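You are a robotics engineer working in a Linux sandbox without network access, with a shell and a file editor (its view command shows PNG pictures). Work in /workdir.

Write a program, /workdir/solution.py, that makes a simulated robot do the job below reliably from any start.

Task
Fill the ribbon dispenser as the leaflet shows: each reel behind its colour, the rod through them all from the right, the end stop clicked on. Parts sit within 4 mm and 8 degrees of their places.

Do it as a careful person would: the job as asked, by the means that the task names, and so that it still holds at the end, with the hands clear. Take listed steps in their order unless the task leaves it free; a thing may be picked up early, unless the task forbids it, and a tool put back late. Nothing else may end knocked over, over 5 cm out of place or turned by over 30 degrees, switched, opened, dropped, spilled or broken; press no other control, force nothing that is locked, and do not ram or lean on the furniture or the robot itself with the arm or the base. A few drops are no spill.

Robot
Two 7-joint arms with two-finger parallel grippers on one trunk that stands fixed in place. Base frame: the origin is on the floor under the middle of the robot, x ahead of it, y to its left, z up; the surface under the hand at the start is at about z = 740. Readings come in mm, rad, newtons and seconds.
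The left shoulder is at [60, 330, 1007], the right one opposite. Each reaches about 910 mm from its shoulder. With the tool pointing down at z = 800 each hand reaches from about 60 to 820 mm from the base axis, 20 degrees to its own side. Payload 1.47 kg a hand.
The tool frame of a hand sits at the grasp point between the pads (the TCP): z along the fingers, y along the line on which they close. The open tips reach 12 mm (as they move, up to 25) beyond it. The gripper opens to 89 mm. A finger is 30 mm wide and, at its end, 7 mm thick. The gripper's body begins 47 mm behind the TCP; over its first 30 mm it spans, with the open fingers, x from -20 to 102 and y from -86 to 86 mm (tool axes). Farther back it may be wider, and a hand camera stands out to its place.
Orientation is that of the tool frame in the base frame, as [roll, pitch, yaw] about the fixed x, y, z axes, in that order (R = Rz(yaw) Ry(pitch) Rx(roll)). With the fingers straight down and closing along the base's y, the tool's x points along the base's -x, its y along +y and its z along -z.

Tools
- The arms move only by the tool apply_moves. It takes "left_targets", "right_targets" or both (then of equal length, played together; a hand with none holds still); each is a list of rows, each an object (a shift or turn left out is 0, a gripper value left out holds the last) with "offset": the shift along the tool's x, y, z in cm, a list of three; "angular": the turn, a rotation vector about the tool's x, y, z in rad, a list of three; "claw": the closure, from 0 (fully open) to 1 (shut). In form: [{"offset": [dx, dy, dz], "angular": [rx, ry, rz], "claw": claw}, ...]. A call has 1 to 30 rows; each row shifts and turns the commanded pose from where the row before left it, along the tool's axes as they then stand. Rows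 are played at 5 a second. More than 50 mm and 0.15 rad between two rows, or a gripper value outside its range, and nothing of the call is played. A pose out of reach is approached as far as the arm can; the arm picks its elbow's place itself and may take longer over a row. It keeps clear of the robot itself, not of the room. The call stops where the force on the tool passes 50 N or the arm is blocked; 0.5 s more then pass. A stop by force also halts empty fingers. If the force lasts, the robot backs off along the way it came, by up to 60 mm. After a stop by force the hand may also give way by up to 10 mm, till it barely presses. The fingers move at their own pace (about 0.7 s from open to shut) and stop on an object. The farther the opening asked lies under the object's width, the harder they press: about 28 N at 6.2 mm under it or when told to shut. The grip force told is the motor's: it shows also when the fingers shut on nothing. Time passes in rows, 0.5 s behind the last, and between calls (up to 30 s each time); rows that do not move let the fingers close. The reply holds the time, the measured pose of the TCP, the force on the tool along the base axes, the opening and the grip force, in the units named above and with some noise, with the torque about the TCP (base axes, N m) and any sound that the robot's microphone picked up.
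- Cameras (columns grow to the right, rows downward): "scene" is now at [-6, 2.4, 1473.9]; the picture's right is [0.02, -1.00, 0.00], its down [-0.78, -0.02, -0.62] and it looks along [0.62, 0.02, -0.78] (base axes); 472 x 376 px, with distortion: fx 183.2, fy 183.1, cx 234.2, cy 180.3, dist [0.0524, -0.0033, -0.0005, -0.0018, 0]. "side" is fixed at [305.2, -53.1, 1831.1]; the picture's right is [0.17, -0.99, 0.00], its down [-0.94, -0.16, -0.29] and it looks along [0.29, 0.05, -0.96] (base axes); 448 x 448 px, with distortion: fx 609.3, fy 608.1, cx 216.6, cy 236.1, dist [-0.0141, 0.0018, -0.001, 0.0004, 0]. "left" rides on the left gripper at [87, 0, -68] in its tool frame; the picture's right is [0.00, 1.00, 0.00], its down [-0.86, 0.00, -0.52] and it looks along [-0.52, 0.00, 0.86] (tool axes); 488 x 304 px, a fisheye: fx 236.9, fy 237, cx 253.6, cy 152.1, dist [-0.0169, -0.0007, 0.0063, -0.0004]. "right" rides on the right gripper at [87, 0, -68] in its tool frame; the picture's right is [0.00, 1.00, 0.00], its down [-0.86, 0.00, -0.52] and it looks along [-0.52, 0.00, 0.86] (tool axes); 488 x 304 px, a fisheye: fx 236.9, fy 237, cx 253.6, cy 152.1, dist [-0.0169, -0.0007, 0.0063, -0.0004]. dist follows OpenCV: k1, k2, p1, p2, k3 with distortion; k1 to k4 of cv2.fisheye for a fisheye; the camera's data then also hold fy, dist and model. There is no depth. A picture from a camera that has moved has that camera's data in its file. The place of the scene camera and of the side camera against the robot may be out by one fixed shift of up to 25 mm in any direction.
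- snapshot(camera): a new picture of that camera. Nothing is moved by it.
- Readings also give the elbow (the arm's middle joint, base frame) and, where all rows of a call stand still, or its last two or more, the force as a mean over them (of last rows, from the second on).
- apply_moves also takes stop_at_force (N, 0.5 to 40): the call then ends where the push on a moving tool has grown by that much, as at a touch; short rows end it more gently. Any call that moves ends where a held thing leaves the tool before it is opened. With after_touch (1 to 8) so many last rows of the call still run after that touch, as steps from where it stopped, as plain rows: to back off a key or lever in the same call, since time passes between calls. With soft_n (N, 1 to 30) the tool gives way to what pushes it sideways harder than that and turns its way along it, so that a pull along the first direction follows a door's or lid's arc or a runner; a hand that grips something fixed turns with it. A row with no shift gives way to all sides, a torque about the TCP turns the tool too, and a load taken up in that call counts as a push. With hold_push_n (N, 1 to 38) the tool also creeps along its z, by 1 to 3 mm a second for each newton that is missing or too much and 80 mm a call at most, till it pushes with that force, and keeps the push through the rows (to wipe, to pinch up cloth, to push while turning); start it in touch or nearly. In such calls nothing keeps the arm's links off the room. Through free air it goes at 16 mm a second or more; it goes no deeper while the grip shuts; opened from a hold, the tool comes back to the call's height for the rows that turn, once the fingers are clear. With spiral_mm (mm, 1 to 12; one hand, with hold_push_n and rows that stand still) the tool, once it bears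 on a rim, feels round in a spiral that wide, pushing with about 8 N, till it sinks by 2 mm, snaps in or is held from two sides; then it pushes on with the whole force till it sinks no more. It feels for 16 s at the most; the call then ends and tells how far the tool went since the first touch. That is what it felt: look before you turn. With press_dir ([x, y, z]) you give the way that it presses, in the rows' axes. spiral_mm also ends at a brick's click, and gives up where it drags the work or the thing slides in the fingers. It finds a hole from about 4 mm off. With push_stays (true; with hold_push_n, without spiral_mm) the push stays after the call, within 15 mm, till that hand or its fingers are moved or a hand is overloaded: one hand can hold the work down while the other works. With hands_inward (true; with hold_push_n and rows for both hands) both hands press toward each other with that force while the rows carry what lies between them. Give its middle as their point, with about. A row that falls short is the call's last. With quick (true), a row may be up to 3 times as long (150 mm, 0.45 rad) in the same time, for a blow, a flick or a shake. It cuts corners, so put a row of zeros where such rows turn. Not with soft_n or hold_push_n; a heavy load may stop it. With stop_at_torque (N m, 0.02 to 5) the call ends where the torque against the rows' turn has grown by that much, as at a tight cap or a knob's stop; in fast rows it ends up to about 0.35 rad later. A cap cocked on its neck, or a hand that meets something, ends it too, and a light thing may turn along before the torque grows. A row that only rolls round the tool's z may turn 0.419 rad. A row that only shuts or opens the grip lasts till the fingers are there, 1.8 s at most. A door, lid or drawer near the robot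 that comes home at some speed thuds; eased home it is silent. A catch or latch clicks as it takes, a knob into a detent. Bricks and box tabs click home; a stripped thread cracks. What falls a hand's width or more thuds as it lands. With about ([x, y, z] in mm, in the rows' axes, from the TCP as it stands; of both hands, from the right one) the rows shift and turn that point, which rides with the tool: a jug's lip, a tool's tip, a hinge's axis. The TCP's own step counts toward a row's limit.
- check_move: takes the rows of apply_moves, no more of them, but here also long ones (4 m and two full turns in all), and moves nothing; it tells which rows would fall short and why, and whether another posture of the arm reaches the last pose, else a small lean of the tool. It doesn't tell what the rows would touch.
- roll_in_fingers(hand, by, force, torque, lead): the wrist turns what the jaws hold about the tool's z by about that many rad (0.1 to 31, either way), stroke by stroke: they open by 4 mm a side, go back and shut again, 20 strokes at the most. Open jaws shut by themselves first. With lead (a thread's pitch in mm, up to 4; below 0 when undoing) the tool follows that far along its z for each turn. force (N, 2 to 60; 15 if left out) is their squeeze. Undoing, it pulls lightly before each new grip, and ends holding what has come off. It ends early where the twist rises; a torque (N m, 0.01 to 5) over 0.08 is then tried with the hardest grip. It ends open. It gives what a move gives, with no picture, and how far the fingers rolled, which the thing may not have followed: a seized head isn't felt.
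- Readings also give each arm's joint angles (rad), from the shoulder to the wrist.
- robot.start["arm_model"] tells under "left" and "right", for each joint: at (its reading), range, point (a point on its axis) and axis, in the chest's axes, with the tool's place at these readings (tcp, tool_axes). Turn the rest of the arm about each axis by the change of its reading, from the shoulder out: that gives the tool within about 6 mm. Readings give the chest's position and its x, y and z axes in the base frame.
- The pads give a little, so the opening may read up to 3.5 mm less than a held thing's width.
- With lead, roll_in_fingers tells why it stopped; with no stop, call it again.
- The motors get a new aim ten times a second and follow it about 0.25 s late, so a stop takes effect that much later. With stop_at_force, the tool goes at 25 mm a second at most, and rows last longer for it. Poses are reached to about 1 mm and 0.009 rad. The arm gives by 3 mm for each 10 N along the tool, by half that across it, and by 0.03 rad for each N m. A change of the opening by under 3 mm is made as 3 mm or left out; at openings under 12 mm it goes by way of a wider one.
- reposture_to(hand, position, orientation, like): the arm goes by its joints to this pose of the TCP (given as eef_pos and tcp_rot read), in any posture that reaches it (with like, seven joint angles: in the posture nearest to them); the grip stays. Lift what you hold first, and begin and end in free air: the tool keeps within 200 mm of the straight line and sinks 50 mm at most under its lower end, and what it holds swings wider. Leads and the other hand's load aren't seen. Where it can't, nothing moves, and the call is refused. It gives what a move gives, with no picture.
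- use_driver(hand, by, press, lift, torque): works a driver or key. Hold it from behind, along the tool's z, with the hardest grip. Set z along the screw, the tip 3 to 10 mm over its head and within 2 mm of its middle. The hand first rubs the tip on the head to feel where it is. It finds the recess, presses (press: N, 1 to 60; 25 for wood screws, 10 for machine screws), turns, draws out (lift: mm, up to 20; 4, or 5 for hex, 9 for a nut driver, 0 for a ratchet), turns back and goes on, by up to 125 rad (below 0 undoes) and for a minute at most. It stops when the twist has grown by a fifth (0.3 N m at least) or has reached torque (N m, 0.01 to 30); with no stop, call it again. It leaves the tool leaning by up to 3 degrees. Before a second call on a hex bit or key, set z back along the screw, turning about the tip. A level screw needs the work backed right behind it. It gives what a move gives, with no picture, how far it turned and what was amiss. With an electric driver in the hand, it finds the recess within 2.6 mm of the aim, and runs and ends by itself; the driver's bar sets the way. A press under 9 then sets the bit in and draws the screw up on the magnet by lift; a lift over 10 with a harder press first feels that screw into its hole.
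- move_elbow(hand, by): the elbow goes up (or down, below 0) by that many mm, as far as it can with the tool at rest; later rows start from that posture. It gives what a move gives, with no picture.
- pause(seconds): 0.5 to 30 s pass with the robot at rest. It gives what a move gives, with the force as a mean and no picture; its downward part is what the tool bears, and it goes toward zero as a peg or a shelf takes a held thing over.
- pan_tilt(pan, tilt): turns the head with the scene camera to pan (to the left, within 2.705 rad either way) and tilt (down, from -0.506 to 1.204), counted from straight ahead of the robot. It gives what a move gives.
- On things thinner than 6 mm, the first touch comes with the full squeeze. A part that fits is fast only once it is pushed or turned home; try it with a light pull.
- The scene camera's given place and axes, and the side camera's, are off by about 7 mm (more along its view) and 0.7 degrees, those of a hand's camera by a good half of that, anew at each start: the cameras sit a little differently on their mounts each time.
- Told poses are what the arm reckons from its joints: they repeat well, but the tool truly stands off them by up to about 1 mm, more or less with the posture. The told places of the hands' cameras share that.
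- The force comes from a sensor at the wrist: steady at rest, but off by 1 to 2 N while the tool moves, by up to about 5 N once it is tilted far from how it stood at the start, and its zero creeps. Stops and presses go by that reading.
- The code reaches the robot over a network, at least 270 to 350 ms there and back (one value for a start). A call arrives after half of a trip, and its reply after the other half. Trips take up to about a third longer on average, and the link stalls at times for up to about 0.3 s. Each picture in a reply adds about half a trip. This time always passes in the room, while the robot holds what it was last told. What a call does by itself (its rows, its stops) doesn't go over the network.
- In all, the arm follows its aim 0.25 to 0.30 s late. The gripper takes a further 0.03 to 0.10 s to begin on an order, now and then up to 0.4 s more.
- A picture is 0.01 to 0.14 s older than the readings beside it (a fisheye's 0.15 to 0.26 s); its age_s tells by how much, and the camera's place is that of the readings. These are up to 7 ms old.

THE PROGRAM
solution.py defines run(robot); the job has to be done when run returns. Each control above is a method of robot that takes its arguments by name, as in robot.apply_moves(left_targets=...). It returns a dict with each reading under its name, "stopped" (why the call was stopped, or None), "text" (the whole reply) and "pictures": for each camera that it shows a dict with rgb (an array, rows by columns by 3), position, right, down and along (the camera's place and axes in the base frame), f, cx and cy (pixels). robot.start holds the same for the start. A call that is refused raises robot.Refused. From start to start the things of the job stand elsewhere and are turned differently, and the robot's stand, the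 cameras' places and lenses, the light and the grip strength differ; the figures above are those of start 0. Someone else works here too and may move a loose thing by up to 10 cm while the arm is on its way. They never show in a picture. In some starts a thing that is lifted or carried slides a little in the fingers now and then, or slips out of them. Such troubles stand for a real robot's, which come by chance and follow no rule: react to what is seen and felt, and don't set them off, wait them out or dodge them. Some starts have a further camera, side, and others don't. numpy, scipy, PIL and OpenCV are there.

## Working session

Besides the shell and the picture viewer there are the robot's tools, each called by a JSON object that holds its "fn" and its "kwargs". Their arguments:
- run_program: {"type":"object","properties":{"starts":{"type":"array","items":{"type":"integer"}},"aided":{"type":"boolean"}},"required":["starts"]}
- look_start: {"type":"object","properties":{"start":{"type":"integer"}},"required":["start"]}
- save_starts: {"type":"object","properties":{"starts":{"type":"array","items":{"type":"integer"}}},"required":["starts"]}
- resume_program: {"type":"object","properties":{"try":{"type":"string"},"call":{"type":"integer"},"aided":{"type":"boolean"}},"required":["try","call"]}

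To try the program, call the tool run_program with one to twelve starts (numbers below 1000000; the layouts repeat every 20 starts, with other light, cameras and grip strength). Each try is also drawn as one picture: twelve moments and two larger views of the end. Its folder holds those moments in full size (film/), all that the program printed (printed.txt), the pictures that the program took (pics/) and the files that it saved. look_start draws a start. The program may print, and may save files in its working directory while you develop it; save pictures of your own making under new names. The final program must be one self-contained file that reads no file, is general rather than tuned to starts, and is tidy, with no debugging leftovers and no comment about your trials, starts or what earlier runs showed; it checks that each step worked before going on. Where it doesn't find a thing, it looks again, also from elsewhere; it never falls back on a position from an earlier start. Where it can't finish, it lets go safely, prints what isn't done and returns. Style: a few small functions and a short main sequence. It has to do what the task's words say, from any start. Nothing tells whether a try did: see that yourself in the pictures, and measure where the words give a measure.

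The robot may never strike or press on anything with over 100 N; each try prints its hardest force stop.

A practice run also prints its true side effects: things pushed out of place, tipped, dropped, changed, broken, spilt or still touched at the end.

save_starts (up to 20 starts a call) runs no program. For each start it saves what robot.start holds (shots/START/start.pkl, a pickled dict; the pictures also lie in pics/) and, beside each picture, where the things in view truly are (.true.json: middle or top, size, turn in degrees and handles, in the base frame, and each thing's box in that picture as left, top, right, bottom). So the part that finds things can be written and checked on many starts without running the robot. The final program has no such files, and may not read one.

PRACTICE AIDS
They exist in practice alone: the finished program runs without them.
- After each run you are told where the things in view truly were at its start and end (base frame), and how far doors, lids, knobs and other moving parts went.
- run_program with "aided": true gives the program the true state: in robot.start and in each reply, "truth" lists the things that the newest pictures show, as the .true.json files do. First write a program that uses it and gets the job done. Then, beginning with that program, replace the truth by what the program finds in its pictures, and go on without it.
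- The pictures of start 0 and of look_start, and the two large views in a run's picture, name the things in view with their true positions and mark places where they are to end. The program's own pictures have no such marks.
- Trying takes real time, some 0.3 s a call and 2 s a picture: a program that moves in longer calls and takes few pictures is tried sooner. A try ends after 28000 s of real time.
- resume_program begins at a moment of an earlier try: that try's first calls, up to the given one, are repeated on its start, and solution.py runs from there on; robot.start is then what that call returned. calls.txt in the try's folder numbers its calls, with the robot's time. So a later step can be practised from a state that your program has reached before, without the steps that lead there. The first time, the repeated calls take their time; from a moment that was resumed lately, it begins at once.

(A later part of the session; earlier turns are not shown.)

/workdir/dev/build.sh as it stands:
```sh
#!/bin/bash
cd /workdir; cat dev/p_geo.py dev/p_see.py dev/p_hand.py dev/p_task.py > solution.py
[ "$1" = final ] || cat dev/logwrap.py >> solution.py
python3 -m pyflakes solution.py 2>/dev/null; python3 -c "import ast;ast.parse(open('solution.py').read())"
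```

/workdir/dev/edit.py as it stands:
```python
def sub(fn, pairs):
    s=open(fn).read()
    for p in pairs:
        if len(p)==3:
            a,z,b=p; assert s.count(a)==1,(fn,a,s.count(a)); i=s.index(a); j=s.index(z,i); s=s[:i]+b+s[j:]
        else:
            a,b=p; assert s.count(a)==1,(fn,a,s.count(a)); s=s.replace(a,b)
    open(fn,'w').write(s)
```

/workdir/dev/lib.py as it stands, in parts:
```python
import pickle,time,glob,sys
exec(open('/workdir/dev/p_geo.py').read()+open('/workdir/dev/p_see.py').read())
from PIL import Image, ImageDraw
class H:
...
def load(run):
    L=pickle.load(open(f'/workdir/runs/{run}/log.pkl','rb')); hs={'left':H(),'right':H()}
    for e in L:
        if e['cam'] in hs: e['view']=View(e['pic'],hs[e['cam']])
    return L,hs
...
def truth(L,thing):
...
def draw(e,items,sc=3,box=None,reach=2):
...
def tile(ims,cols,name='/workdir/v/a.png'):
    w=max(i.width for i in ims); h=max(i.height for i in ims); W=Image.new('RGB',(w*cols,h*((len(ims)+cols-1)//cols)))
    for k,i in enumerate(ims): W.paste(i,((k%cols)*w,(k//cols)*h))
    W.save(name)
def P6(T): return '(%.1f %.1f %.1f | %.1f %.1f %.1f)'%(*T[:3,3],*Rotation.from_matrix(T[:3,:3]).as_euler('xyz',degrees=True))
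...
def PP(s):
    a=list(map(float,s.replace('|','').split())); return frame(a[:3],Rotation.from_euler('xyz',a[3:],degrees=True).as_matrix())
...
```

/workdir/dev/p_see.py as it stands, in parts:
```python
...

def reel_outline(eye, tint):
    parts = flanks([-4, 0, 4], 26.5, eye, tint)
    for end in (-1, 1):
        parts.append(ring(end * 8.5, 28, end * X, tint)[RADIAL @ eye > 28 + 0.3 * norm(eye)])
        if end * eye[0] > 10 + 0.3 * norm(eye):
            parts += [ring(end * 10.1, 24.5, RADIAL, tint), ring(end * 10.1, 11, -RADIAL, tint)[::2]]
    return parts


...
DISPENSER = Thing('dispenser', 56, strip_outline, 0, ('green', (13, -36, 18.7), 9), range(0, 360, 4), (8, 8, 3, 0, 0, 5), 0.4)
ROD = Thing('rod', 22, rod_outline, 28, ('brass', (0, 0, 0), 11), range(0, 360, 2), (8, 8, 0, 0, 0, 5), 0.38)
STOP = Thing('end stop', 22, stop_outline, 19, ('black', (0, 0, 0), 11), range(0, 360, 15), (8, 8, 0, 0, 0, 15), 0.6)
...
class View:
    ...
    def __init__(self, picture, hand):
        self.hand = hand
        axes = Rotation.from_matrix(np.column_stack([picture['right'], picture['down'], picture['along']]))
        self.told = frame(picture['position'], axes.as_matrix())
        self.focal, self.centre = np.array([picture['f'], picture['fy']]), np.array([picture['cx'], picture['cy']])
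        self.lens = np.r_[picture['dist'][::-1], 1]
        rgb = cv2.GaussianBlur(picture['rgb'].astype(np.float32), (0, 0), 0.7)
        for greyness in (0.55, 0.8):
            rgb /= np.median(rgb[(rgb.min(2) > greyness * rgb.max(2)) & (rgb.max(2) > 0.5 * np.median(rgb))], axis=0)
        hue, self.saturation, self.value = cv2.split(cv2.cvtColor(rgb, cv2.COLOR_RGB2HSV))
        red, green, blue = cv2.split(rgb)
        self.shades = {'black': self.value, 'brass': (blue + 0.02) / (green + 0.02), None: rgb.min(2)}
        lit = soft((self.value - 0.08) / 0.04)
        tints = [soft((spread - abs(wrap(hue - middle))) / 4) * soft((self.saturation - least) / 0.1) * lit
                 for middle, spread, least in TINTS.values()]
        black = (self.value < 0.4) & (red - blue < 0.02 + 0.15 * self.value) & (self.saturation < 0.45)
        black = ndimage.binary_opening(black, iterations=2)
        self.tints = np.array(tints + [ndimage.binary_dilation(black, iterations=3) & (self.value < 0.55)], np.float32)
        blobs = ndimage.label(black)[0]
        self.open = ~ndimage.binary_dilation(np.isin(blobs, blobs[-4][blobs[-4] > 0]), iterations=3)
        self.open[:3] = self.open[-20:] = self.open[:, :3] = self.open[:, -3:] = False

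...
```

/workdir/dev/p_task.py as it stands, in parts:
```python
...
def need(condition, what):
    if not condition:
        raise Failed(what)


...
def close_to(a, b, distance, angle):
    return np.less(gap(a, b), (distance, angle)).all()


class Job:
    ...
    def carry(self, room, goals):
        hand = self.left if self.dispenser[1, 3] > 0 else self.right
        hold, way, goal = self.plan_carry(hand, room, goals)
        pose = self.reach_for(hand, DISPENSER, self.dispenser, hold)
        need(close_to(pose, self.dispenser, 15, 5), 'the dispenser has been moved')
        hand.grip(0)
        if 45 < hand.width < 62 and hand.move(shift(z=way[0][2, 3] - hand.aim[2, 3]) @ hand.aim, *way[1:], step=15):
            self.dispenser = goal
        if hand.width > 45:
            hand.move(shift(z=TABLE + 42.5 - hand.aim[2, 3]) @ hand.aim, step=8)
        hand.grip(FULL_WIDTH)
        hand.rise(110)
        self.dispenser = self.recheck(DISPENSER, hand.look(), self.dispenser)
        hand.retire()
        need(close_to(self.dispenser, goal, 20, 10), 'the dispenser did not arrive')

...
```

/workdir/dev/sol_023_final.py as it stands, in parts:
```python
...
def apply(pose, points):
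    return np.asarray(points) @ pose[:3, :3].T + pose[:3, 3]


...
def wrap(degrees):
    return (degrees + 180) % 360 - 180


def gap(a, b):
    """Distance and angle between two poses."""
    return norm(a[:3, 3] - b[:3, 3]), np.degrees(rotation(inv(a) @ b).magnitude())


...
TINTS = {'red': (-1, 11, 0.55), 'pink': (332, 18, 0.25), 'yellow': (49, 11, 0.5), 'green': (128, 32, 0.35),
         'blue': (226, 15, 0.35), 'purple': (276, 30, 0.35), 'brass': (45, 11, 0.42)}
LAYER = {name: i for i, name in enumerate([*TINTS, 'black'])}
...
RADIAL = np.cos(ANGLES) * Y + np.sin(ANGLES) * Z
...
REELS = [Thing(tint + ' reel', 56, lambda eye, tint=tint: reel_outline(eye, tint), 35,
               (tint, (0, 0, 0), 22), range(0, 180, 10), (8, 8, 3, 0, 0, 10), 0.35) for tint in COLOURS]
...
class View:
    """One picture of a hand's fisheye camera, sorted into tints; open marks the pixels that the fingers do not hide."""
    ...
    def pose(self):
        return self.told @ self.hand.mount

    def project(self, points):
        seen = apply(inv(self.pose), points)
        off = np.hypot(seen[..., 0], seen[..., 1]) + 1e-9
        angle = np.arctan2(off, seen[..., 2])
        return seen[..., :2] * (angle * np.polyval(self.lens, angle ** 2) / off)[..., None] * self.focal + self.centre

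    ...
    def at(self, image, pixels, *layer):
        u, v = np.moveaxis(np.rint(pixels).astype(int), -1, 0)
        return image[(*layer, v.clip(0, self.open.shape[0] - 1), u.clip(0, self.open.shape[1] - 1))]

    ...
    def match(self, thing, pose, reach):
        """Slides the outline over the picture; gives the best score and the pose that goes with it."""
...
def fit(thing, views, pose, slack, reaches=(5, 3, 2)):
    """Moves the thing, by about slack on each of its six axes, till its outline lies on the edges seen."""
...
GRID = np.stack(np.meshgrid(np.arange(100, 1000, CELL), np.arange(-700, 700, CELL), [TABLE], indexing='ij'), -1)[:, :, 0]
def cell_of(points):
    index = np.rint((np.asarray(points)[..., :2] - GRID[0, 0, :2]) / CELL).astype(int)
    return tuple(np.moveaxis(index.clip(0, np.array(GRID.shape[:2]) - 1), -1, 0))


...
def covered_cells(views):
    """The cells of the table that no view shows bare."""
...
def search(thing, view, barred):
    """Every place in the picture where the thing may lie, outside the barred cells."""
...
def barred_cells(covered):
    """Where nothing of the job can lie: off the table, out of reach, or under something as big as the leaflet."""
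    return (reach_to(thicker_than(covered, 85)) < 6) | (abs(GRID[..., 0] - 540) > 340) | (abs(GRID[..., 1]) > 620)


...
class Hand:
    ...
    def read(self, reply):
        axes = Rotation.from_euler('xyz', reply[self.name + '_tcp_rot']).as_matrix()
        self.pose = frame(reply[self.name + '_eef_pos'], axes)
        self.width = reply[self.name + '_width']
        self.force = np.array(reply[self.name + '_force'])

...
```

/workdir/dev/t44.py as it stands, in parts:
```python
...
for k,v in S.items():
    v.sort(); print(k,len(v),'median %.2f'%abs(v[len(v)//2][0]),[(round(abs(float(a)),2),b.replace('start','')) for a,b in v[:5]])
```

```bash
cd /workdir; cat > dev/t45.py <<'F'
exec(open('/workdir/dev/lib.py').read())
import re
ims=[]
for run in ('022_start95','017_start75','022_start94','026_start141','017_start73'):
    L,hs=load(run); t=open(f'runs/{run}/trace.txt').read()
    for h,m in re.findall(r'>> calibrate (\w+).*?fit_mount \(.*?\) [\d.]+ \((.*?)\)',t,re.S): hs[h].mount=PP(m)
    th=REELS[1]; T=truth(L,th)
    S=[e for e in L if e['tag'].startswith('survey')][:6] if run!='017_start73' else [e for e in L if e['tag'].startswith('survey')][12:18]
    for e in S[:3]:
        v=e['view']; f=fit(th,[v],T,th.slack); px=v.project(T[:3,3])
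        bar=np.zeros(GRID.shape[:2],bool)
        fx=search(th,v,bar)
        print(run,'at truth merit %.2f match %.2f'%(f.merit,v.match(th,f.pose,0)[0]),'search',[(round(x.merit,2),round(float(v.match(th,x.pose,0)[0]),2),round(gap(x.pose,T)[0])) for x in fx])
        im=Image.fromarray(e['pic']['rgb']); tn=Image.fromarray((v.tints[LAYER['pink']]*255).astype(np.uint8)).convert('RGB')
        b=(int(px[0])-40,int(px[1])-40,int(px[0])+40,int(px[1])+40)
        ims+= [im.crop(b).resize((240,240),Image.BICUBIC),tn.crop(b).resize((240,240),Image.NEAREST)]
    cov=covered_cells([e['view'] for e in S]); print('   barred at truth',barred_cells(cov)[cell_of(T[:3,3])],T[:3,3])
tile(ims,6)
F
python3 dev/t45.py
```

```text
022_start95 at truth merit 0.47 match 0.37 search [(np.float64(0.48), 0.38, 2)]
022_start95 at truth merit 0.00 match 0.00 search []
022_start95 at truth merit 0.00 match 0.00 search [(np.float64(0.08), 0.08, 353), (np.float64(0.21), 0.49, 478)]
   barred at truth False [712. 435. 775.]
017_start75 at truth merit 0.37 match 0.32 search [(np.float64(0.38), 0.31, 1)]
017_start75 at truth merit 0.00 match 0.00 search []
017_start75 at truth merit 0.00 match 0.00 search [(np.float64(0.08), 0.08, 353), (np.float64(0.15), 0.41, 481)]
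   barred at truth False [712. 435. 775.]
022_start94 at truth merit 0.50 match 0.38 search [(np.float64(0.51), 0.37, 1), (np.float64(0.15), 0.39, 334)]
022_start94 at truth merit 0.00 match 0.00 search [(np.float64(0.41), 0.41, 308)]
022_start94 at truth merit 0.00 match 0.00 search [(np.float64(0.38), 0.38, 310), (np.float64(0.18), 0.44, 415), (np.float64(0.05), 0.05, 541)]
   barred at truth False [627. 458. 775.]
026_start141 at truth merit 0.53 match 0.41 search [(np.float64(0.53), 0.47, 26)]
026_start141 at truth merit 0.41 match 0.28 search [(np.float64(0.38), 0.28, 2)]
026_start141 at truth merit 0.00 match 0.00 search [(np.float64(0.35), 0.38, 311)]
   barred at truth False [672. 296. 775.]
017_start73 at truth merit 0.59 match 0.50 search [(np.float64(0.62), 0.55, 22)]
017_start73 at truth merit 0.31 match 0.24 search [(np.float64(0.31), 0.26, 0), (np.float64(0.09), 0.24, 262)]
017_start73 at truth merit 0.00 match 0.00 search [(np.float64(0.31), 0.37, 268)]
   barred at truth False [644. 340. 775.]
```

View /workdir/v/a.png

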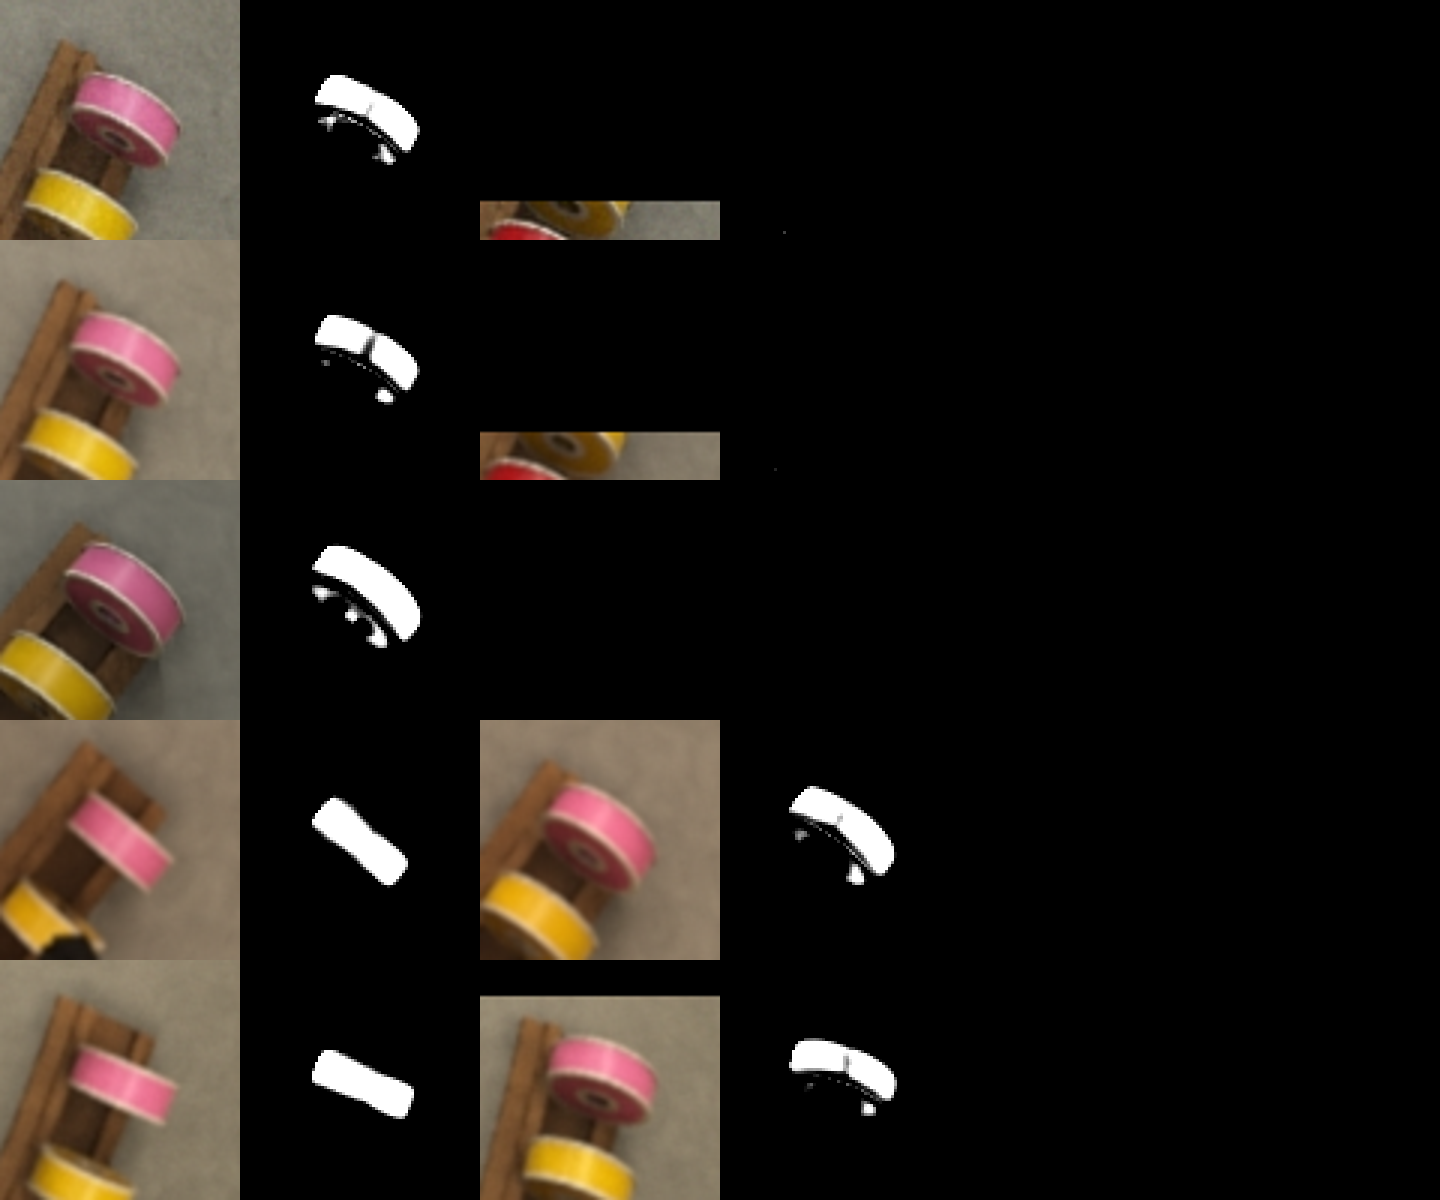

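```bash
cd /workdir; nproc; cat > dev/t46.py <<'F'
import os; os.environ['OMP_NUM_THREADS']='1'
exec(open('/workdir/dev/lib.py').read())
from multiprocessing import Pool
def hsv(pic):
    rgb = cv2.GaussianBlur(pic['rgb'].astype(np.float32), (0, 0), 0.7)
    for g in (0.55, 0.8): rgb /= np.median(rgb[(rgb.min(2) > g * rgb.max(2)) & (rgb.max(2) > 0.5 * np.median(rgb))], axis=0)
    return cv2.cvtColor(rgb, cv2.COLOR_RGB2HSV)
def one(run):
    L=pickle.load(open(f'runs/{run}/log.pkl','rb')); out=[]
    for e in L[:6]:
        v=View(e['pic'],H()); h=hsv(e['pic'])
        for th in REELS:
            T=truth(L,th); px=v.project(T[:3,3])
            if not (40<px[0]<448 and 30<px[1]<200) or norm(T[:3,3]-v.pose[:3,3])>480: continue
            f=fit(th,[v],v.match(th,T,10)[1],th.slack)
            if f.count<12: continue
            eye=apply(inv(f.pose),v.pose[:3,3]); up=RADIAL[:,2]>0.3
            def med(p):
                a=v.at(h,v.project(apply(f.pose,p))); a[:,0]=wrap(a[:,0]-TINTS[th.mark[0]][0])+TINTS[th.mark[0]][0]; return np.median(a,0)
            out.append((th.name,'band',*med(26.5*RADIAL[RADIAL@eye>0.7*np.hypot(*eye[1:])]))) if (RADIAL@eye>0.7*np.hypot(*eye[1:])).any() else 0
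            if abs(eye[0])>10+0.4*norm(eye): out.append((th.name,'face',*med(np.sign(eye[0])*10*X+18*RADIAL[up])))
    return out
runs=[d[5:] for r in ('016','017','022','026') for d in sorted(glob.glob(f'runs/{r}_*'))]
with Pool(4) as p: R=sum(p.map(one,runs),[])
for th in REELS:
    for k in ('band','face'):
        A=np.array([r[2:] for r in R if r[:2]==(th.name,k)])
        if len(A): print(th.name,k,len(A),TINTS[th.mark[0]],*['%s %s'%(n,np.round(np.percentile(A[:,i],[1,10,50,90,99]),2 if i else 0).tolist()) for i,n in enumerate('hsv')])
F
python3 dev/t46.py | sed 's/\(\.[0-9][0-9]\)[0-9]*/\1/g'
```

```text
2
red reel band 61 (-1, 11, 0.55) h [-4.0, -3.0, -3.0, -2.0, -2.0] s [0.8, 0.82, 0.85, 0.87, 0.88] v [1.07, 1.14, 1.22, 1.27, 1.32]
red reel face 3 (-1, 11, 0.55) h [-1.0, -1.0, 1.0, 2.0, 2.0] s [0.81, 0.81, 0.83, 0.86, 0.86] v [0.63, 0.65, 0.72, 0.72, 0.73]
pink reel band 71 (332, 18, 0.25) h [321.0, 323.0, 326.0, 329.0, 330.0] s [0.42, 0.45, 0.47, 0.49, 0.5] v [1.38, 1.46, 1.57, 1.69, 1.72]
pink reel face 5 (332, 18, 0.25) h [332.0, 332.0, 333.0, 334.0, 334.0] s [0.49, 0.49, 0.5, 0.51, 0.51] v [1.16, 1.18, 1.25, 1.26, 1.26]
yellow reel band 86 (49, 11, 0.5) h [42.0, 47.0, 49.0, 50.0, 52.0] s [0.11, 0.87, 0.91, 0.93, 0.94] v [0.21, 1.38, 1.54, 1.65, 1.68]
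yellow reel face 16 (49, 11, 0.5) h [42.0, 43.0, 44.0, 45.0, 45.0] s [0.74, 0.77, 0.86, 0.89, 0.9] v [0.5, 0.79, 0.97, 1.04, 1.05]
green reel band 75 (128, 32, 0.35) h [79.0, 129.0, 130.0, 132.0, 133.0] s [0.23, 0.69, 0.71, 0.74, 0.76] v [0.21, 0.75, 0.84, 0.94, 0.98]
green reel face 11 (128, 32, 0.35) h [106.0, 107.0, 114.0, 118.0, 118.0] s [0.56, 0.56, 0.59, 0.64, 0.64] v [0.26, 0.26, 0.29, 0.34, 0.36]
blue reel band 77 (226, 15, 0.35) h [226.0, 226.0, 227.0, 227.0, 229.0] s [0.44, 0.8, 0.82, 0.84, 0.85] v [0.29, 1.16, 1.26, 1.42, 1.54]
blue reel face 8 (226, 15, 0.35) h [228.0, 228.0, 230.0, 231.0, 231.0] s [0.53, 0.58, 0.65, 0.79, 0.82] v [0.4, 0.45, 0.53, 0.87, 0.87]
purple reel band 73 (276, 30, 0.35) h [260.0, 261.0, 261.0, 262.0, 263.0] s [0.65, 0.72, 0.74, 0.76, 0.77] v [0.71, 0.89, 1.07, 1.17, 1.25]
purple reel face 9 (276, 30, 0.35) h [263.0, 263.0, 271.0, 276.0, 277.0] s [0.51, 0.55, 0.66, 0.71, 0.72] v [0.27, 0.29, 0.36, 0.74, 0.76]
```

```bash
cd /workdir; cat > dev/t47.py <<'F'
exec(open('/workdir/dev/t46.py').read().split('def one')[0])
for run,k in (('022_start95',0),('017_start75',0),('022_start94',0),('026_start141',1)):
    L=pickle.load(open(f'runs/{run}/log.pkl','rb')); e=L[k]; v=View(e['pic'],H()); h=hsv(e['pic']); th=REELS[1]; T=truth(L,th)
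    f=fit(th,[v],v.match(th,T,10)[1],th.slack); eye=apply(inv(f.pose),v.pose[:3,3]); print(run,np.round(eye),f.merit,f.count,P6(f.pose),P6(T))
    a=v.at(h,v.project(apply(f.pose,np.sign(eye[0])*10*X+18*RADIAL[::3]))); print(np.round(a.T,2))
    a=v.at(h,v.project(apply(f.pose,26.5*RADIAL[RADIAL@eye>0.5*np.hypot(*eye[1:])]))); print(np.round(np.median(a,0),2))
F
python3 dev/t47.py
```

```text
022_start95 [-132.  175.  304.] 0.5 43 (716.3 443.0 774.8 | 0.0 0.0 62.3) (712.0 435.0 775.0 | 0.0 0.0 64.0)
[[346.69 351.02 353.69 353.89 349.7  347.41 350.38 357.77 359.11 355.75
  350.76 350.04]
 [  0.52   0.49   0.39   0.41   0.52   0.57   0.51   0.46   0.43   0.44
    0.52   0.55]
 [  0.72   0.7    0.75   0.8    0.77   0.75   0.69   0.58   0.48   0.54
    0.59   0.65]]
[323.84   0.46   1.56]
017_start75 [-125.  175.  303.] 0.38372093023255816 33 (712.0 437.4 774.7 | 0.0 0.0 62.6) (712.0 435.0 775.0 | 0.0 0.0 64.0)
[[353.83 357.71 354.7  355.58 350.14 346.48 348.43 356.16   2.11   3.97
  353.73 350.23]
 [  0.5    0.4    0.37   0.36   0.5    0.53   0.48   0.44   0.39   0.42
    0.51   0.55]
 [  0.7    0.75   0.81   0.83   0.78   0.79   0.74   0.71   0.56   0.53
    0.59   0.65]]
[322.57   0.45   1.55]
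022_start94 [-121.   68.  305.] 0.5348837209302325 46 (625.2 461.6 774.3 | 0.0 0.0 52.8) (627.0 458.0 775.0 | 0.0 0.0 52.0)
[[3.4848e+02 3.5203e+02 3.5170e+02 3.5244e+02 3.4911e+02 3.4803e+02
  3.4767e+02 3.5061e+02 1.0000e-02 3.5951e+02 3.5471e+02 3.4978e+02]
 [5.7000e-01 5.3000e-01 5.2000e-01 4.9000e-01 5.4000e-01 5.6000e-01
  5.7000e-01 5.3000e-01 4.4000e-01 4.6000e-01 5.2000e-01 5.7000e-01]
 [6.8000e-01 7.0000e-01 6.9000e-01 7.9000e-01 7.2000e-01 7.0000e-01
  6.7000e-01 5.9000e-01 4.5000e-01 4.5000e-01 4.8000e-01 5.8000e-01]]
[326.63   0.5    1.6 ]
026_start141 [-139.  107.  304.] 0.3953488372093023 34 (666.9 296.3 773.8 | 0.0 0.0 54.3) (672.0 296.0 775.0 | 0.0 0.0 54.0)
[[351.28 354.53 355.37 353.49 347.85 346.45 347.66 354.6  358.2    2.22
  353.48 350.3 ]
 [  0.56   0.5    0.38   0.43   0.53   0.56   0.56   0.51   0.44   0.46
    0.53   0.56]
 [  0.68   0.73   0.84   0.82   0.8    0.77   0.7    0.62   0.54   0.48
    0.56   0.64]]
[324.12   0.47   1.62]
```

```bash
cd /workdir; cat > dev/t48.py <<'F'
import os,sys; os.environ['OMP_NUM_THREADS']='1'; os.environ['OPENBLAS_NUM_THREADS']='1'
exec(open('/workdir/dev/lib.py').read()); cv2.setNumThreads(1)
var=sys.argv[1]; names=sys.argv[2].split(',')
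if var=='B':
    src=open('/workdir/dev/p_see.py').read().replace("        black = (self.value < 0.4)","        tints[LAYER['pink']] *= 1 - tints[LAYER['red']]\n        black = (self.value < 0.4)",1)
    exec(src); TINTS.update(red=(-1,11,0.63),pink=(338,24,0.25))
things=[t for t in REELS+[ROD,STOP,DISPENSER] if t.name.split()[0] in names]
def within(pose, hx, hy): return (abs(apply(inv(pose), GRID)[..., :2]) < [hx, hy]).all(-1)
res={t.name:[] for t in things}
for run in [d[5:] for r in ('016','017','022','026') for d in sorted(glob.glob(f'runs/{r}_*'))]:
    L=pickle.load(open(f'runs/{run}/log.pkl','rb')); V=[View(e['pic'],H()) for e in L[:6]]; bar=barred_cells(covered_cells(V))
    for th in things:
        T=truth(L,th); b=bar|(within(truth(L,DISPENSER),95,56) if th is STOP else False)
        S=[(f.merit*v.match(th,f.pose,0)[0],gap(f.pose,T)[0]) for v in V for f in search(th,v,b)]
        res[th.name].append((max([s for s,d in S if d<40],default=0),max([s for s,d in S if d>=40],default=0),run))
for k,r in res.items():
    print(var,k,'true low',[(round(float(a),2),c[:3]+c[9:]) for a,b,c in sorted(r)[:6]],'median %.2f'%np.median([x[0] for x in r]),'false high',[(round(float(b),2),c[:3]+c[9:]) for a,b,c in sorted(r,key=lambda x:-x[1])[:3]],flush=True)
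F
(timeout 570 python3 dev/t48.py A red,pink,yellow,green,blue,purple,rod,end,dispenser > dev/oA.txt &) ; timeout 570 python3 dev/t48.py B red,pink,dispenser; sleep 100; cat dev/oA.txt
```

```text
B red reel true low [(0.66, '02289'), (0.69, '026131'), (0.69, '02291'), (0.69, '01772'), (0.7, '026132'), (0.7, '01779')] median 0.75 false high [(0.15, '01660'), (0.14, '026125'), (0.13, '01661')]
B pink reel true low [(0.4, '01775'), (0.44, '02295'), (0.46, '01777'), (0.46, '026141'), (0.53, '01780'), (0.53, '02294')] median 0.77 false high [(0.34, '01671'), (0.27, '02288'), (0.27, '026131')]
B dispenser true low [(0.85, '01775'), (0.85, '01778'), (0.86, '01658'), (0.92, '02295'), (0.95, '01777'), (0.95, '026126')] median 0.99 false high [(0.1, '01777'), (0.05, '02294'), (0.05, '01660')]
```

```bash
cd /workdir; sleep 240; cat dev/oA.txt; pgrep -fa t48
```

```text
A red reel true low [(0.55, '02289'), (0.65, '01663'), (0.68, '02287'), (0.73, '02291'), (0.75, '026133'), (0.75, '026127')] median 0.85 false high [(0.17, '026125'), (0.15, '01660'), (0.14, '02287')]
A pink reel true low [(0.12, '01775'), (0.17, '02295'), (0.18, '02294'), (0.21, '026141'), (0.39, '01774'), (0.44, '01780')] median 0.80 false high [(0.19, '01669'), (0.18, '01666'), (0.17, '026133')]
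A yellow reel true low [(0.61, '01670'), (0.62, '01666'), (0.62, '026124'), (0.68, '01783'), (0.69, '02289'), (0.7, '026130')] median 0.85 false high [(0.29, '01773'), (0.28, '026130'), (0.27, '01778')]
A green reel true low [(0.7, '02288'), (0.74, '01775'), (0.75, '026131'), (0.75, '026128'), (0.75, '01780'), (0.76, '02295')] median 0.85 false high [(1.0, '02291'), (0.17, '026125'), (0.17, '026126')]
A blue reel true low [(0.52, '026132'), (0.71, '02289'), (0.76, '026129'), (0.79, '02284'), (0.79, '026124'), (0.79, '026125')] median 0.90 false high [(0.19, '026129'), (0.18, '01774'), (0.18, '02294')]
A purple reel true low [(0.56, '02289'), (0.74, '026126'), (0.76, '02286'), (0.77, '01776'), (0.77, '02294'), (0.78, '01774')] median 0.89 false high [(0.18, '02284'), (0.17, '01774'), (0.16, '01776')]
A rod true low [(0.6, '026126'), (0.63, '026125'), (0.63, '02288'), (0.66, '01663'), (0.67, '02285'), (0.67, '01775')] median 0.72 false high [(0.36, '026131'), (0.36, '01671'), (0.36, '02294')]
A end stop true low [(0.6, '01774'), (0.71, '02294'), (0.88, '01668'), (0.91, '01666'), (0.93, '026131'), (0.95, '01783')] median 1.00 false high [(0.76, '02293'), (0.72, '01668'), (0.7, '02288')]
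A dispenser true low [(0.83, '01775'), (0.86, '01778'), (0.87, '01658'), (0.93, '02295'), (0.95, '01777'), (0.96, '026124')] median 0.99 false high [(0.1, '01777'), (0.05, '02294'), (0.05, '01660')]
```

```bash
cd /workdir; cat > dev/t49.py <<'F'
exec(open('/workdir/dev/lib.py').read())
src=open('/workdir/dev/p_see.py').read().replace("        black = (self.value < 0.4)","        tints[LAYER['pink']] *= 1 - tints[LAYER['red']]\n        black = (self.value < 0.4)",1)
exec(src); TINTS.update(red=(-1,11,0.63),pink=(338,24,0.25))
def within(pose, hx, hy): return (abs(apply(inv(pose), GRID)[..., :2]) < [hx, hy]).all(-1)
ims=[]
for run,th,want in [('022_start93',STOP,0),('016_start68',STOP,0),('022_start88',STOP,0),('017_start74',STOP,1),('022_start94',STOP,1),('017_start74',STOP,0),('022_start91',REELS[3],0),('016_start71',REELS[1],0),('022_start88',REELS[1],0),('017_start75',REELS[1],1)]:
    L=pickle.load(open(f'runs/{run}/log.pkl','rb')); V=[View(e['pic'],H()) for e in L[:6]]; bar=barred_cells(covered_cells(V))
    T=truth(L,th); b=bar|(within(truth(L,DISPENSER),95,56) if th is STOP else False)
    S=[(f.merit*v.match(th,f.pose,0)[0],gap(f.pose,T)[0],k,f) for k,v in enumerate(V) for f in search(th,v,b)]
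    S=[s for s in S if (s[1]<40)==want]
    if not S: continue
    s,d,k,f=max(S,key=lambda s:s[0]); print(run,th.name,'true' if want else 'FALSE',round(s,2),k,P6(f.pose),f.count,'truth',P6(T))
    L[k]['view']=V[k]; im=draw(L[k],[(th,f.pose)],3,(300,300)); ImageDraw.Draw(im).text((3,3),f'{run} {th.name} {want} {s:.2f}',fill=(0,255,0)); ims.append(im)
tile(ims,5)
F
python3 dev/t49.py
```

```text
022_start93 end stop FALSE 0.76 3 (684.5 -17.2 759.0 | 0.0 0.0 55.0) 25 truth (435.0 79.0 759.0 | 0.0 0.0 -51.0)
016_start68 end stop FALSE 0.72 2 (618.4 -287.2 759.0 | 0.0 0.0 123.6) 36 truth (357.0 133.0 759.0 | 0.0 0.0 -88.0)
022_start88 end stop FALSE 0.7 2 (632.1 -293.7 759.0 | 0.0 0.0 123.7) 34 truth (357.0 133.0 759.0 | 0.0 0.0 -88.0)
017_start74 end stop true 0.6 0 (421.4 366.6 759.0 | 0.0 0.0 7.7) 37 truth (422.0 370.0 759.0 | 0.0 0.0 -84.0)
022_start94 end stop true 0.71 1 (420.5 369.7 759.0 | 0.0 0.0 95.9) 30 truth (422.0 370.0 759.0 | 0.0 0.0 -84.0)
017_start74 end stop FALSE 0.1 5 (543.1 -31.3 759.0 | 0.0 0.0 -100.5) 17 truth (422.0 370.0 759.0 | 0.0 0.0 -84.0)
022_start91 green reel FALSE 1.0 5 (518.2 -82.5 731.9 | 0.0 0.0 75.5) 34 truth (520.0 -83.0 775.0 | 0.0 0.0 75.0)
016_start71 pink reel FALSE 0.34 2 (483.3 50.1 774.9 | 0.0 0.0 87.8) 20 truth (671.0 363.0 775.0 | 0.0 0.0 61.0)
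022_start88 pink reel FALSE 0.27 2 (510.8 139.0 775.0 | 0.0 0.0 157.6) 18 truth (549.0 335.0 775.0 | 0.0 0.0 102.0)
017_start75 pink reel true 0.4 0 (711.1 438.0 774.5 | 0.0 0.0 62.7) 57 truth (712.0 435.0 775.0 | 0.0 0.0 64.0)
```

View /workdir/v/a.png

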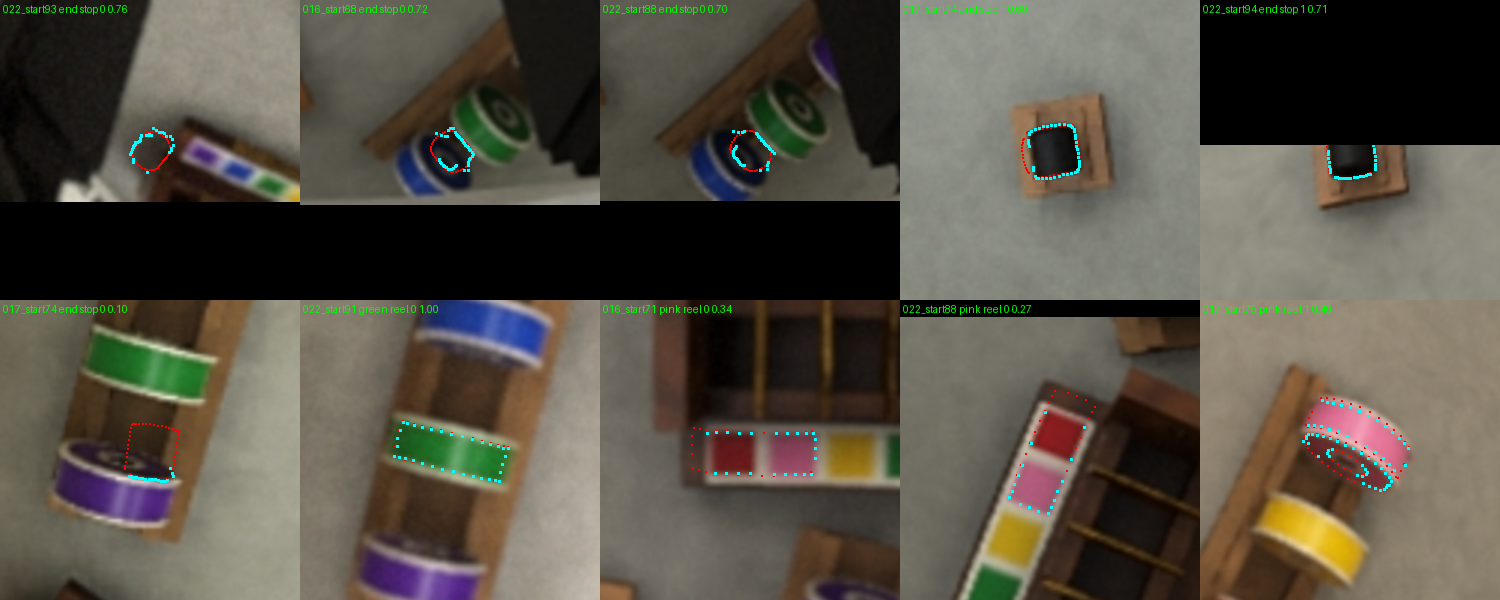

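```bash
cd /workdir; python3 - <<'F'
s=open('dev/t48.py').read()
s=s.replace("things=[","""if var=='C':
    src=open('/workdir/dev/p_see.py').read().replace("if end * eye[0] > 10 + 0.3 * norm(eye):","if end * eye[0] > 10 + 0.3 * norm(eye) and norm(eye) < 250:",1).replace("(8, 8, 3, 0, 0, 10)","(8, 8, 0, 0, 0, 10)")
    exec(src)
things=[""",1)
open('dev/t48.py','w').write(s)
F
(timeout 570 python3 dev/t48.py C red,pink,yellow > dev/oA.txt &) ; timeout 570 python3 dev/t48.py C green,blue,purple; sleep 20; cat dev/oA.txt
python3 - <<'F'
import re,glob,numpy as np
A=[];B=[]
for d in sorted(sum((glob.glob('runs/%s_*'%r) for r in ('016','017','022','026')),[])):
    tag=None
    for l in open(d+'/trace.txt'):
        m=re.match(r'#\d+ snap \w+ -> pic \d+ (\w+)',l)
        if m: tag=m.group(1)
        m=re.match(r'    (best_fix|fit) (\w+) reel \(\S+ \S+ (\S+)',l)
        if m and m.group(1)=='best_fix': A.append((float(m.group(3)),d[5:],m.group(2)))
        elif m and tag=='reach_for': B.append((float(m.group(3)),d[5:],m.group(2)))
for X in (A,B): X.sort(); print(len(X),np.percentile([x[0] for x in X],[5,50,95]),X[:4],X[-3:])
F
```

```text
C green reel true low [(0.55, '01773'), (0.58, '02291'), (0.69, '026131'), (0.7, '01775'), (0.7, '02288'), (0.72, '02292')] median 0.79 false high [(0.17, '02293'), (0.17, '026125'), (0.17, '026126')]
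C blue reel true low [(0.68, '02291'), (0.69, '02289'), (0.71, '01773'), (0.73, '026131'), (0.75, '01775'), (0.75, '01774')] median 0.88 false high [(0.18, '026129'), (0.18, '01774'), (0.18, '02294')]
C purple reel true low [(0.54, '02289'), (0.67, '02291'), (0.72, '026126'), (0.73, '01774'), (0.75, '026131'), (0.76, '02286')] median 0.88 false high [(0.18, '02284'), (0.17, '01774'), (0.16, '01776')]
C red reel true low [(0.42, '01783'), (0.55, '02289'), (0.64, '026131'), (0.65, '01663'), (0.67, '01667'), (0.67, '02287')] median 0.84 false high [(0.17, '026125'), (0.15, '01660'), (0.14, '02287')]
C pink reel true low [(0.53, '01783'), (0.6, '026131'), (0.61, '01670'), (0.65, '026141'), (0.65, '01780'), (0.67, '02295')] median 0.80 false high [(0.19, '01669'), (0.18, '01666'), (0.17, '026133')]
C yellow reel true low [(0.51, '01783'), (0.54, '026131'), (0.54, '01670'), (0.58, '026130'), (0.6, '02290'), (0.61, '01781')] median 0.79 false high [(0.3, '026130'), (0.27, '026125'), (0.27, '01778')]
288 [761.535 774.4   775.   ] [(737.5, '022_start91', 'green'), (754.0, '026_start141', 'pink'), (754.4, '026_start131', 'pink'), (757.0, '017_start79', 'yellow')] [(775.2, '022_start94', 'purple'), (775.3, '016_start60', 'red'), (775.5, '022_start87', 'yellow')]
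875 [771.8 774.8 775.6] [(770.7, '022_start91', 'purple'), (770.8, '016_start70', 'yellow'), (771.0, '017_start83', 'yellow'), (771.0, '022_start90', 'yellow')] [(775.8, '022_start95', 'purple'), (775.9, '022_start95', 'green'), (775.9, '022_start95', 'green')]
```

```bash
cd /workdir; python3 - <<'F'
import sys; sys.path.insert(0,'dev')
from edit import sub
sub('dev/p_see.py',[("def reel_outline(eye, tint):\n","def reel_outline(eye, tint):\n    \"\"\"The ribbon's band and, from close by only, the side face, whose colour is unsure in the shade.\"\"\"\n"),
("if end * eye[0] > 10 + 0.3 * norm(eye):","if norm(eye) < 250 and end * eye[0] > 10 + 0.3 * norm(eye):")])
sub('dev/p_task.py',[("need(close_to(pose, self.dispenser, 15, 5), 'the dispenser has been moved')","need(close_to(pose, self.dispenser, 30, 5), 'the dispenser has been moved')")])
F
(timeout 570 python3 dev/t48.py A red,pink,yellow > dev/oA.txt &) ; timeout 570 python3 dev/t48.py A green,blue,purple; sleep 20; cat dev/oA.txt; dev/build.sh
```

```text
A green reel true low [(0.52, '02291'), (0.7, '02288'), (0.72, '026131'), (0.74, '01775'), (0.75, '026128'), (0.75, '01780')] median 0.85 false high [(1.0, '02291'), (0.17, '026125'), (0.17, '026126')]
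A blue reel true low [(0.71, '02289'), (0.76, '026129'), (0.79, '02284'), (0.79, '026124'), (0.79, '026125'), (0.81, '026132')] median 0.90 false high [(0.19, '026129'), (0.18, '01774'), (0.18, '02294')]
A purple reel true low [(0.57, '02289'), (0.73, '01774'), (0.74, '026126'), (0.76, '02286'), (0.77, '01776'), (0.77, '02294')] median 0.89 false high [(0.18, '02284'), (0.17, '01774'), (0.16, '01776')]
A red reel true low [(0.55, '02289'), (0.65, '01663'), (0.67, '02287'), (0.72, '01667'), (0.73, '02291'), (0.74, '026133')] median 0.85 false high [(0.17, '026125'), (0.15, '01660'), (0.14, '02287')]
A pink reel true low [(0.61, '01670'), (0.65, '026141'), (0.65, '01780'), (0.67, '02295'), (0.69, '01775'), (0.7, '01781')] median 0.80 false high [(0.19, '01669'), (0.18, '01666'), (0.17, '026133')]
A yellow reel true low [(0.48, '01783'), (0.61, '01670'), (0.62, '01666'), (0.62, '026124'), (0.69, '02289'), (0.7, '026130')] median 0.85 false high [(0.29, '01773'), (0.28, '026130'), (0.27, '01778')]
```

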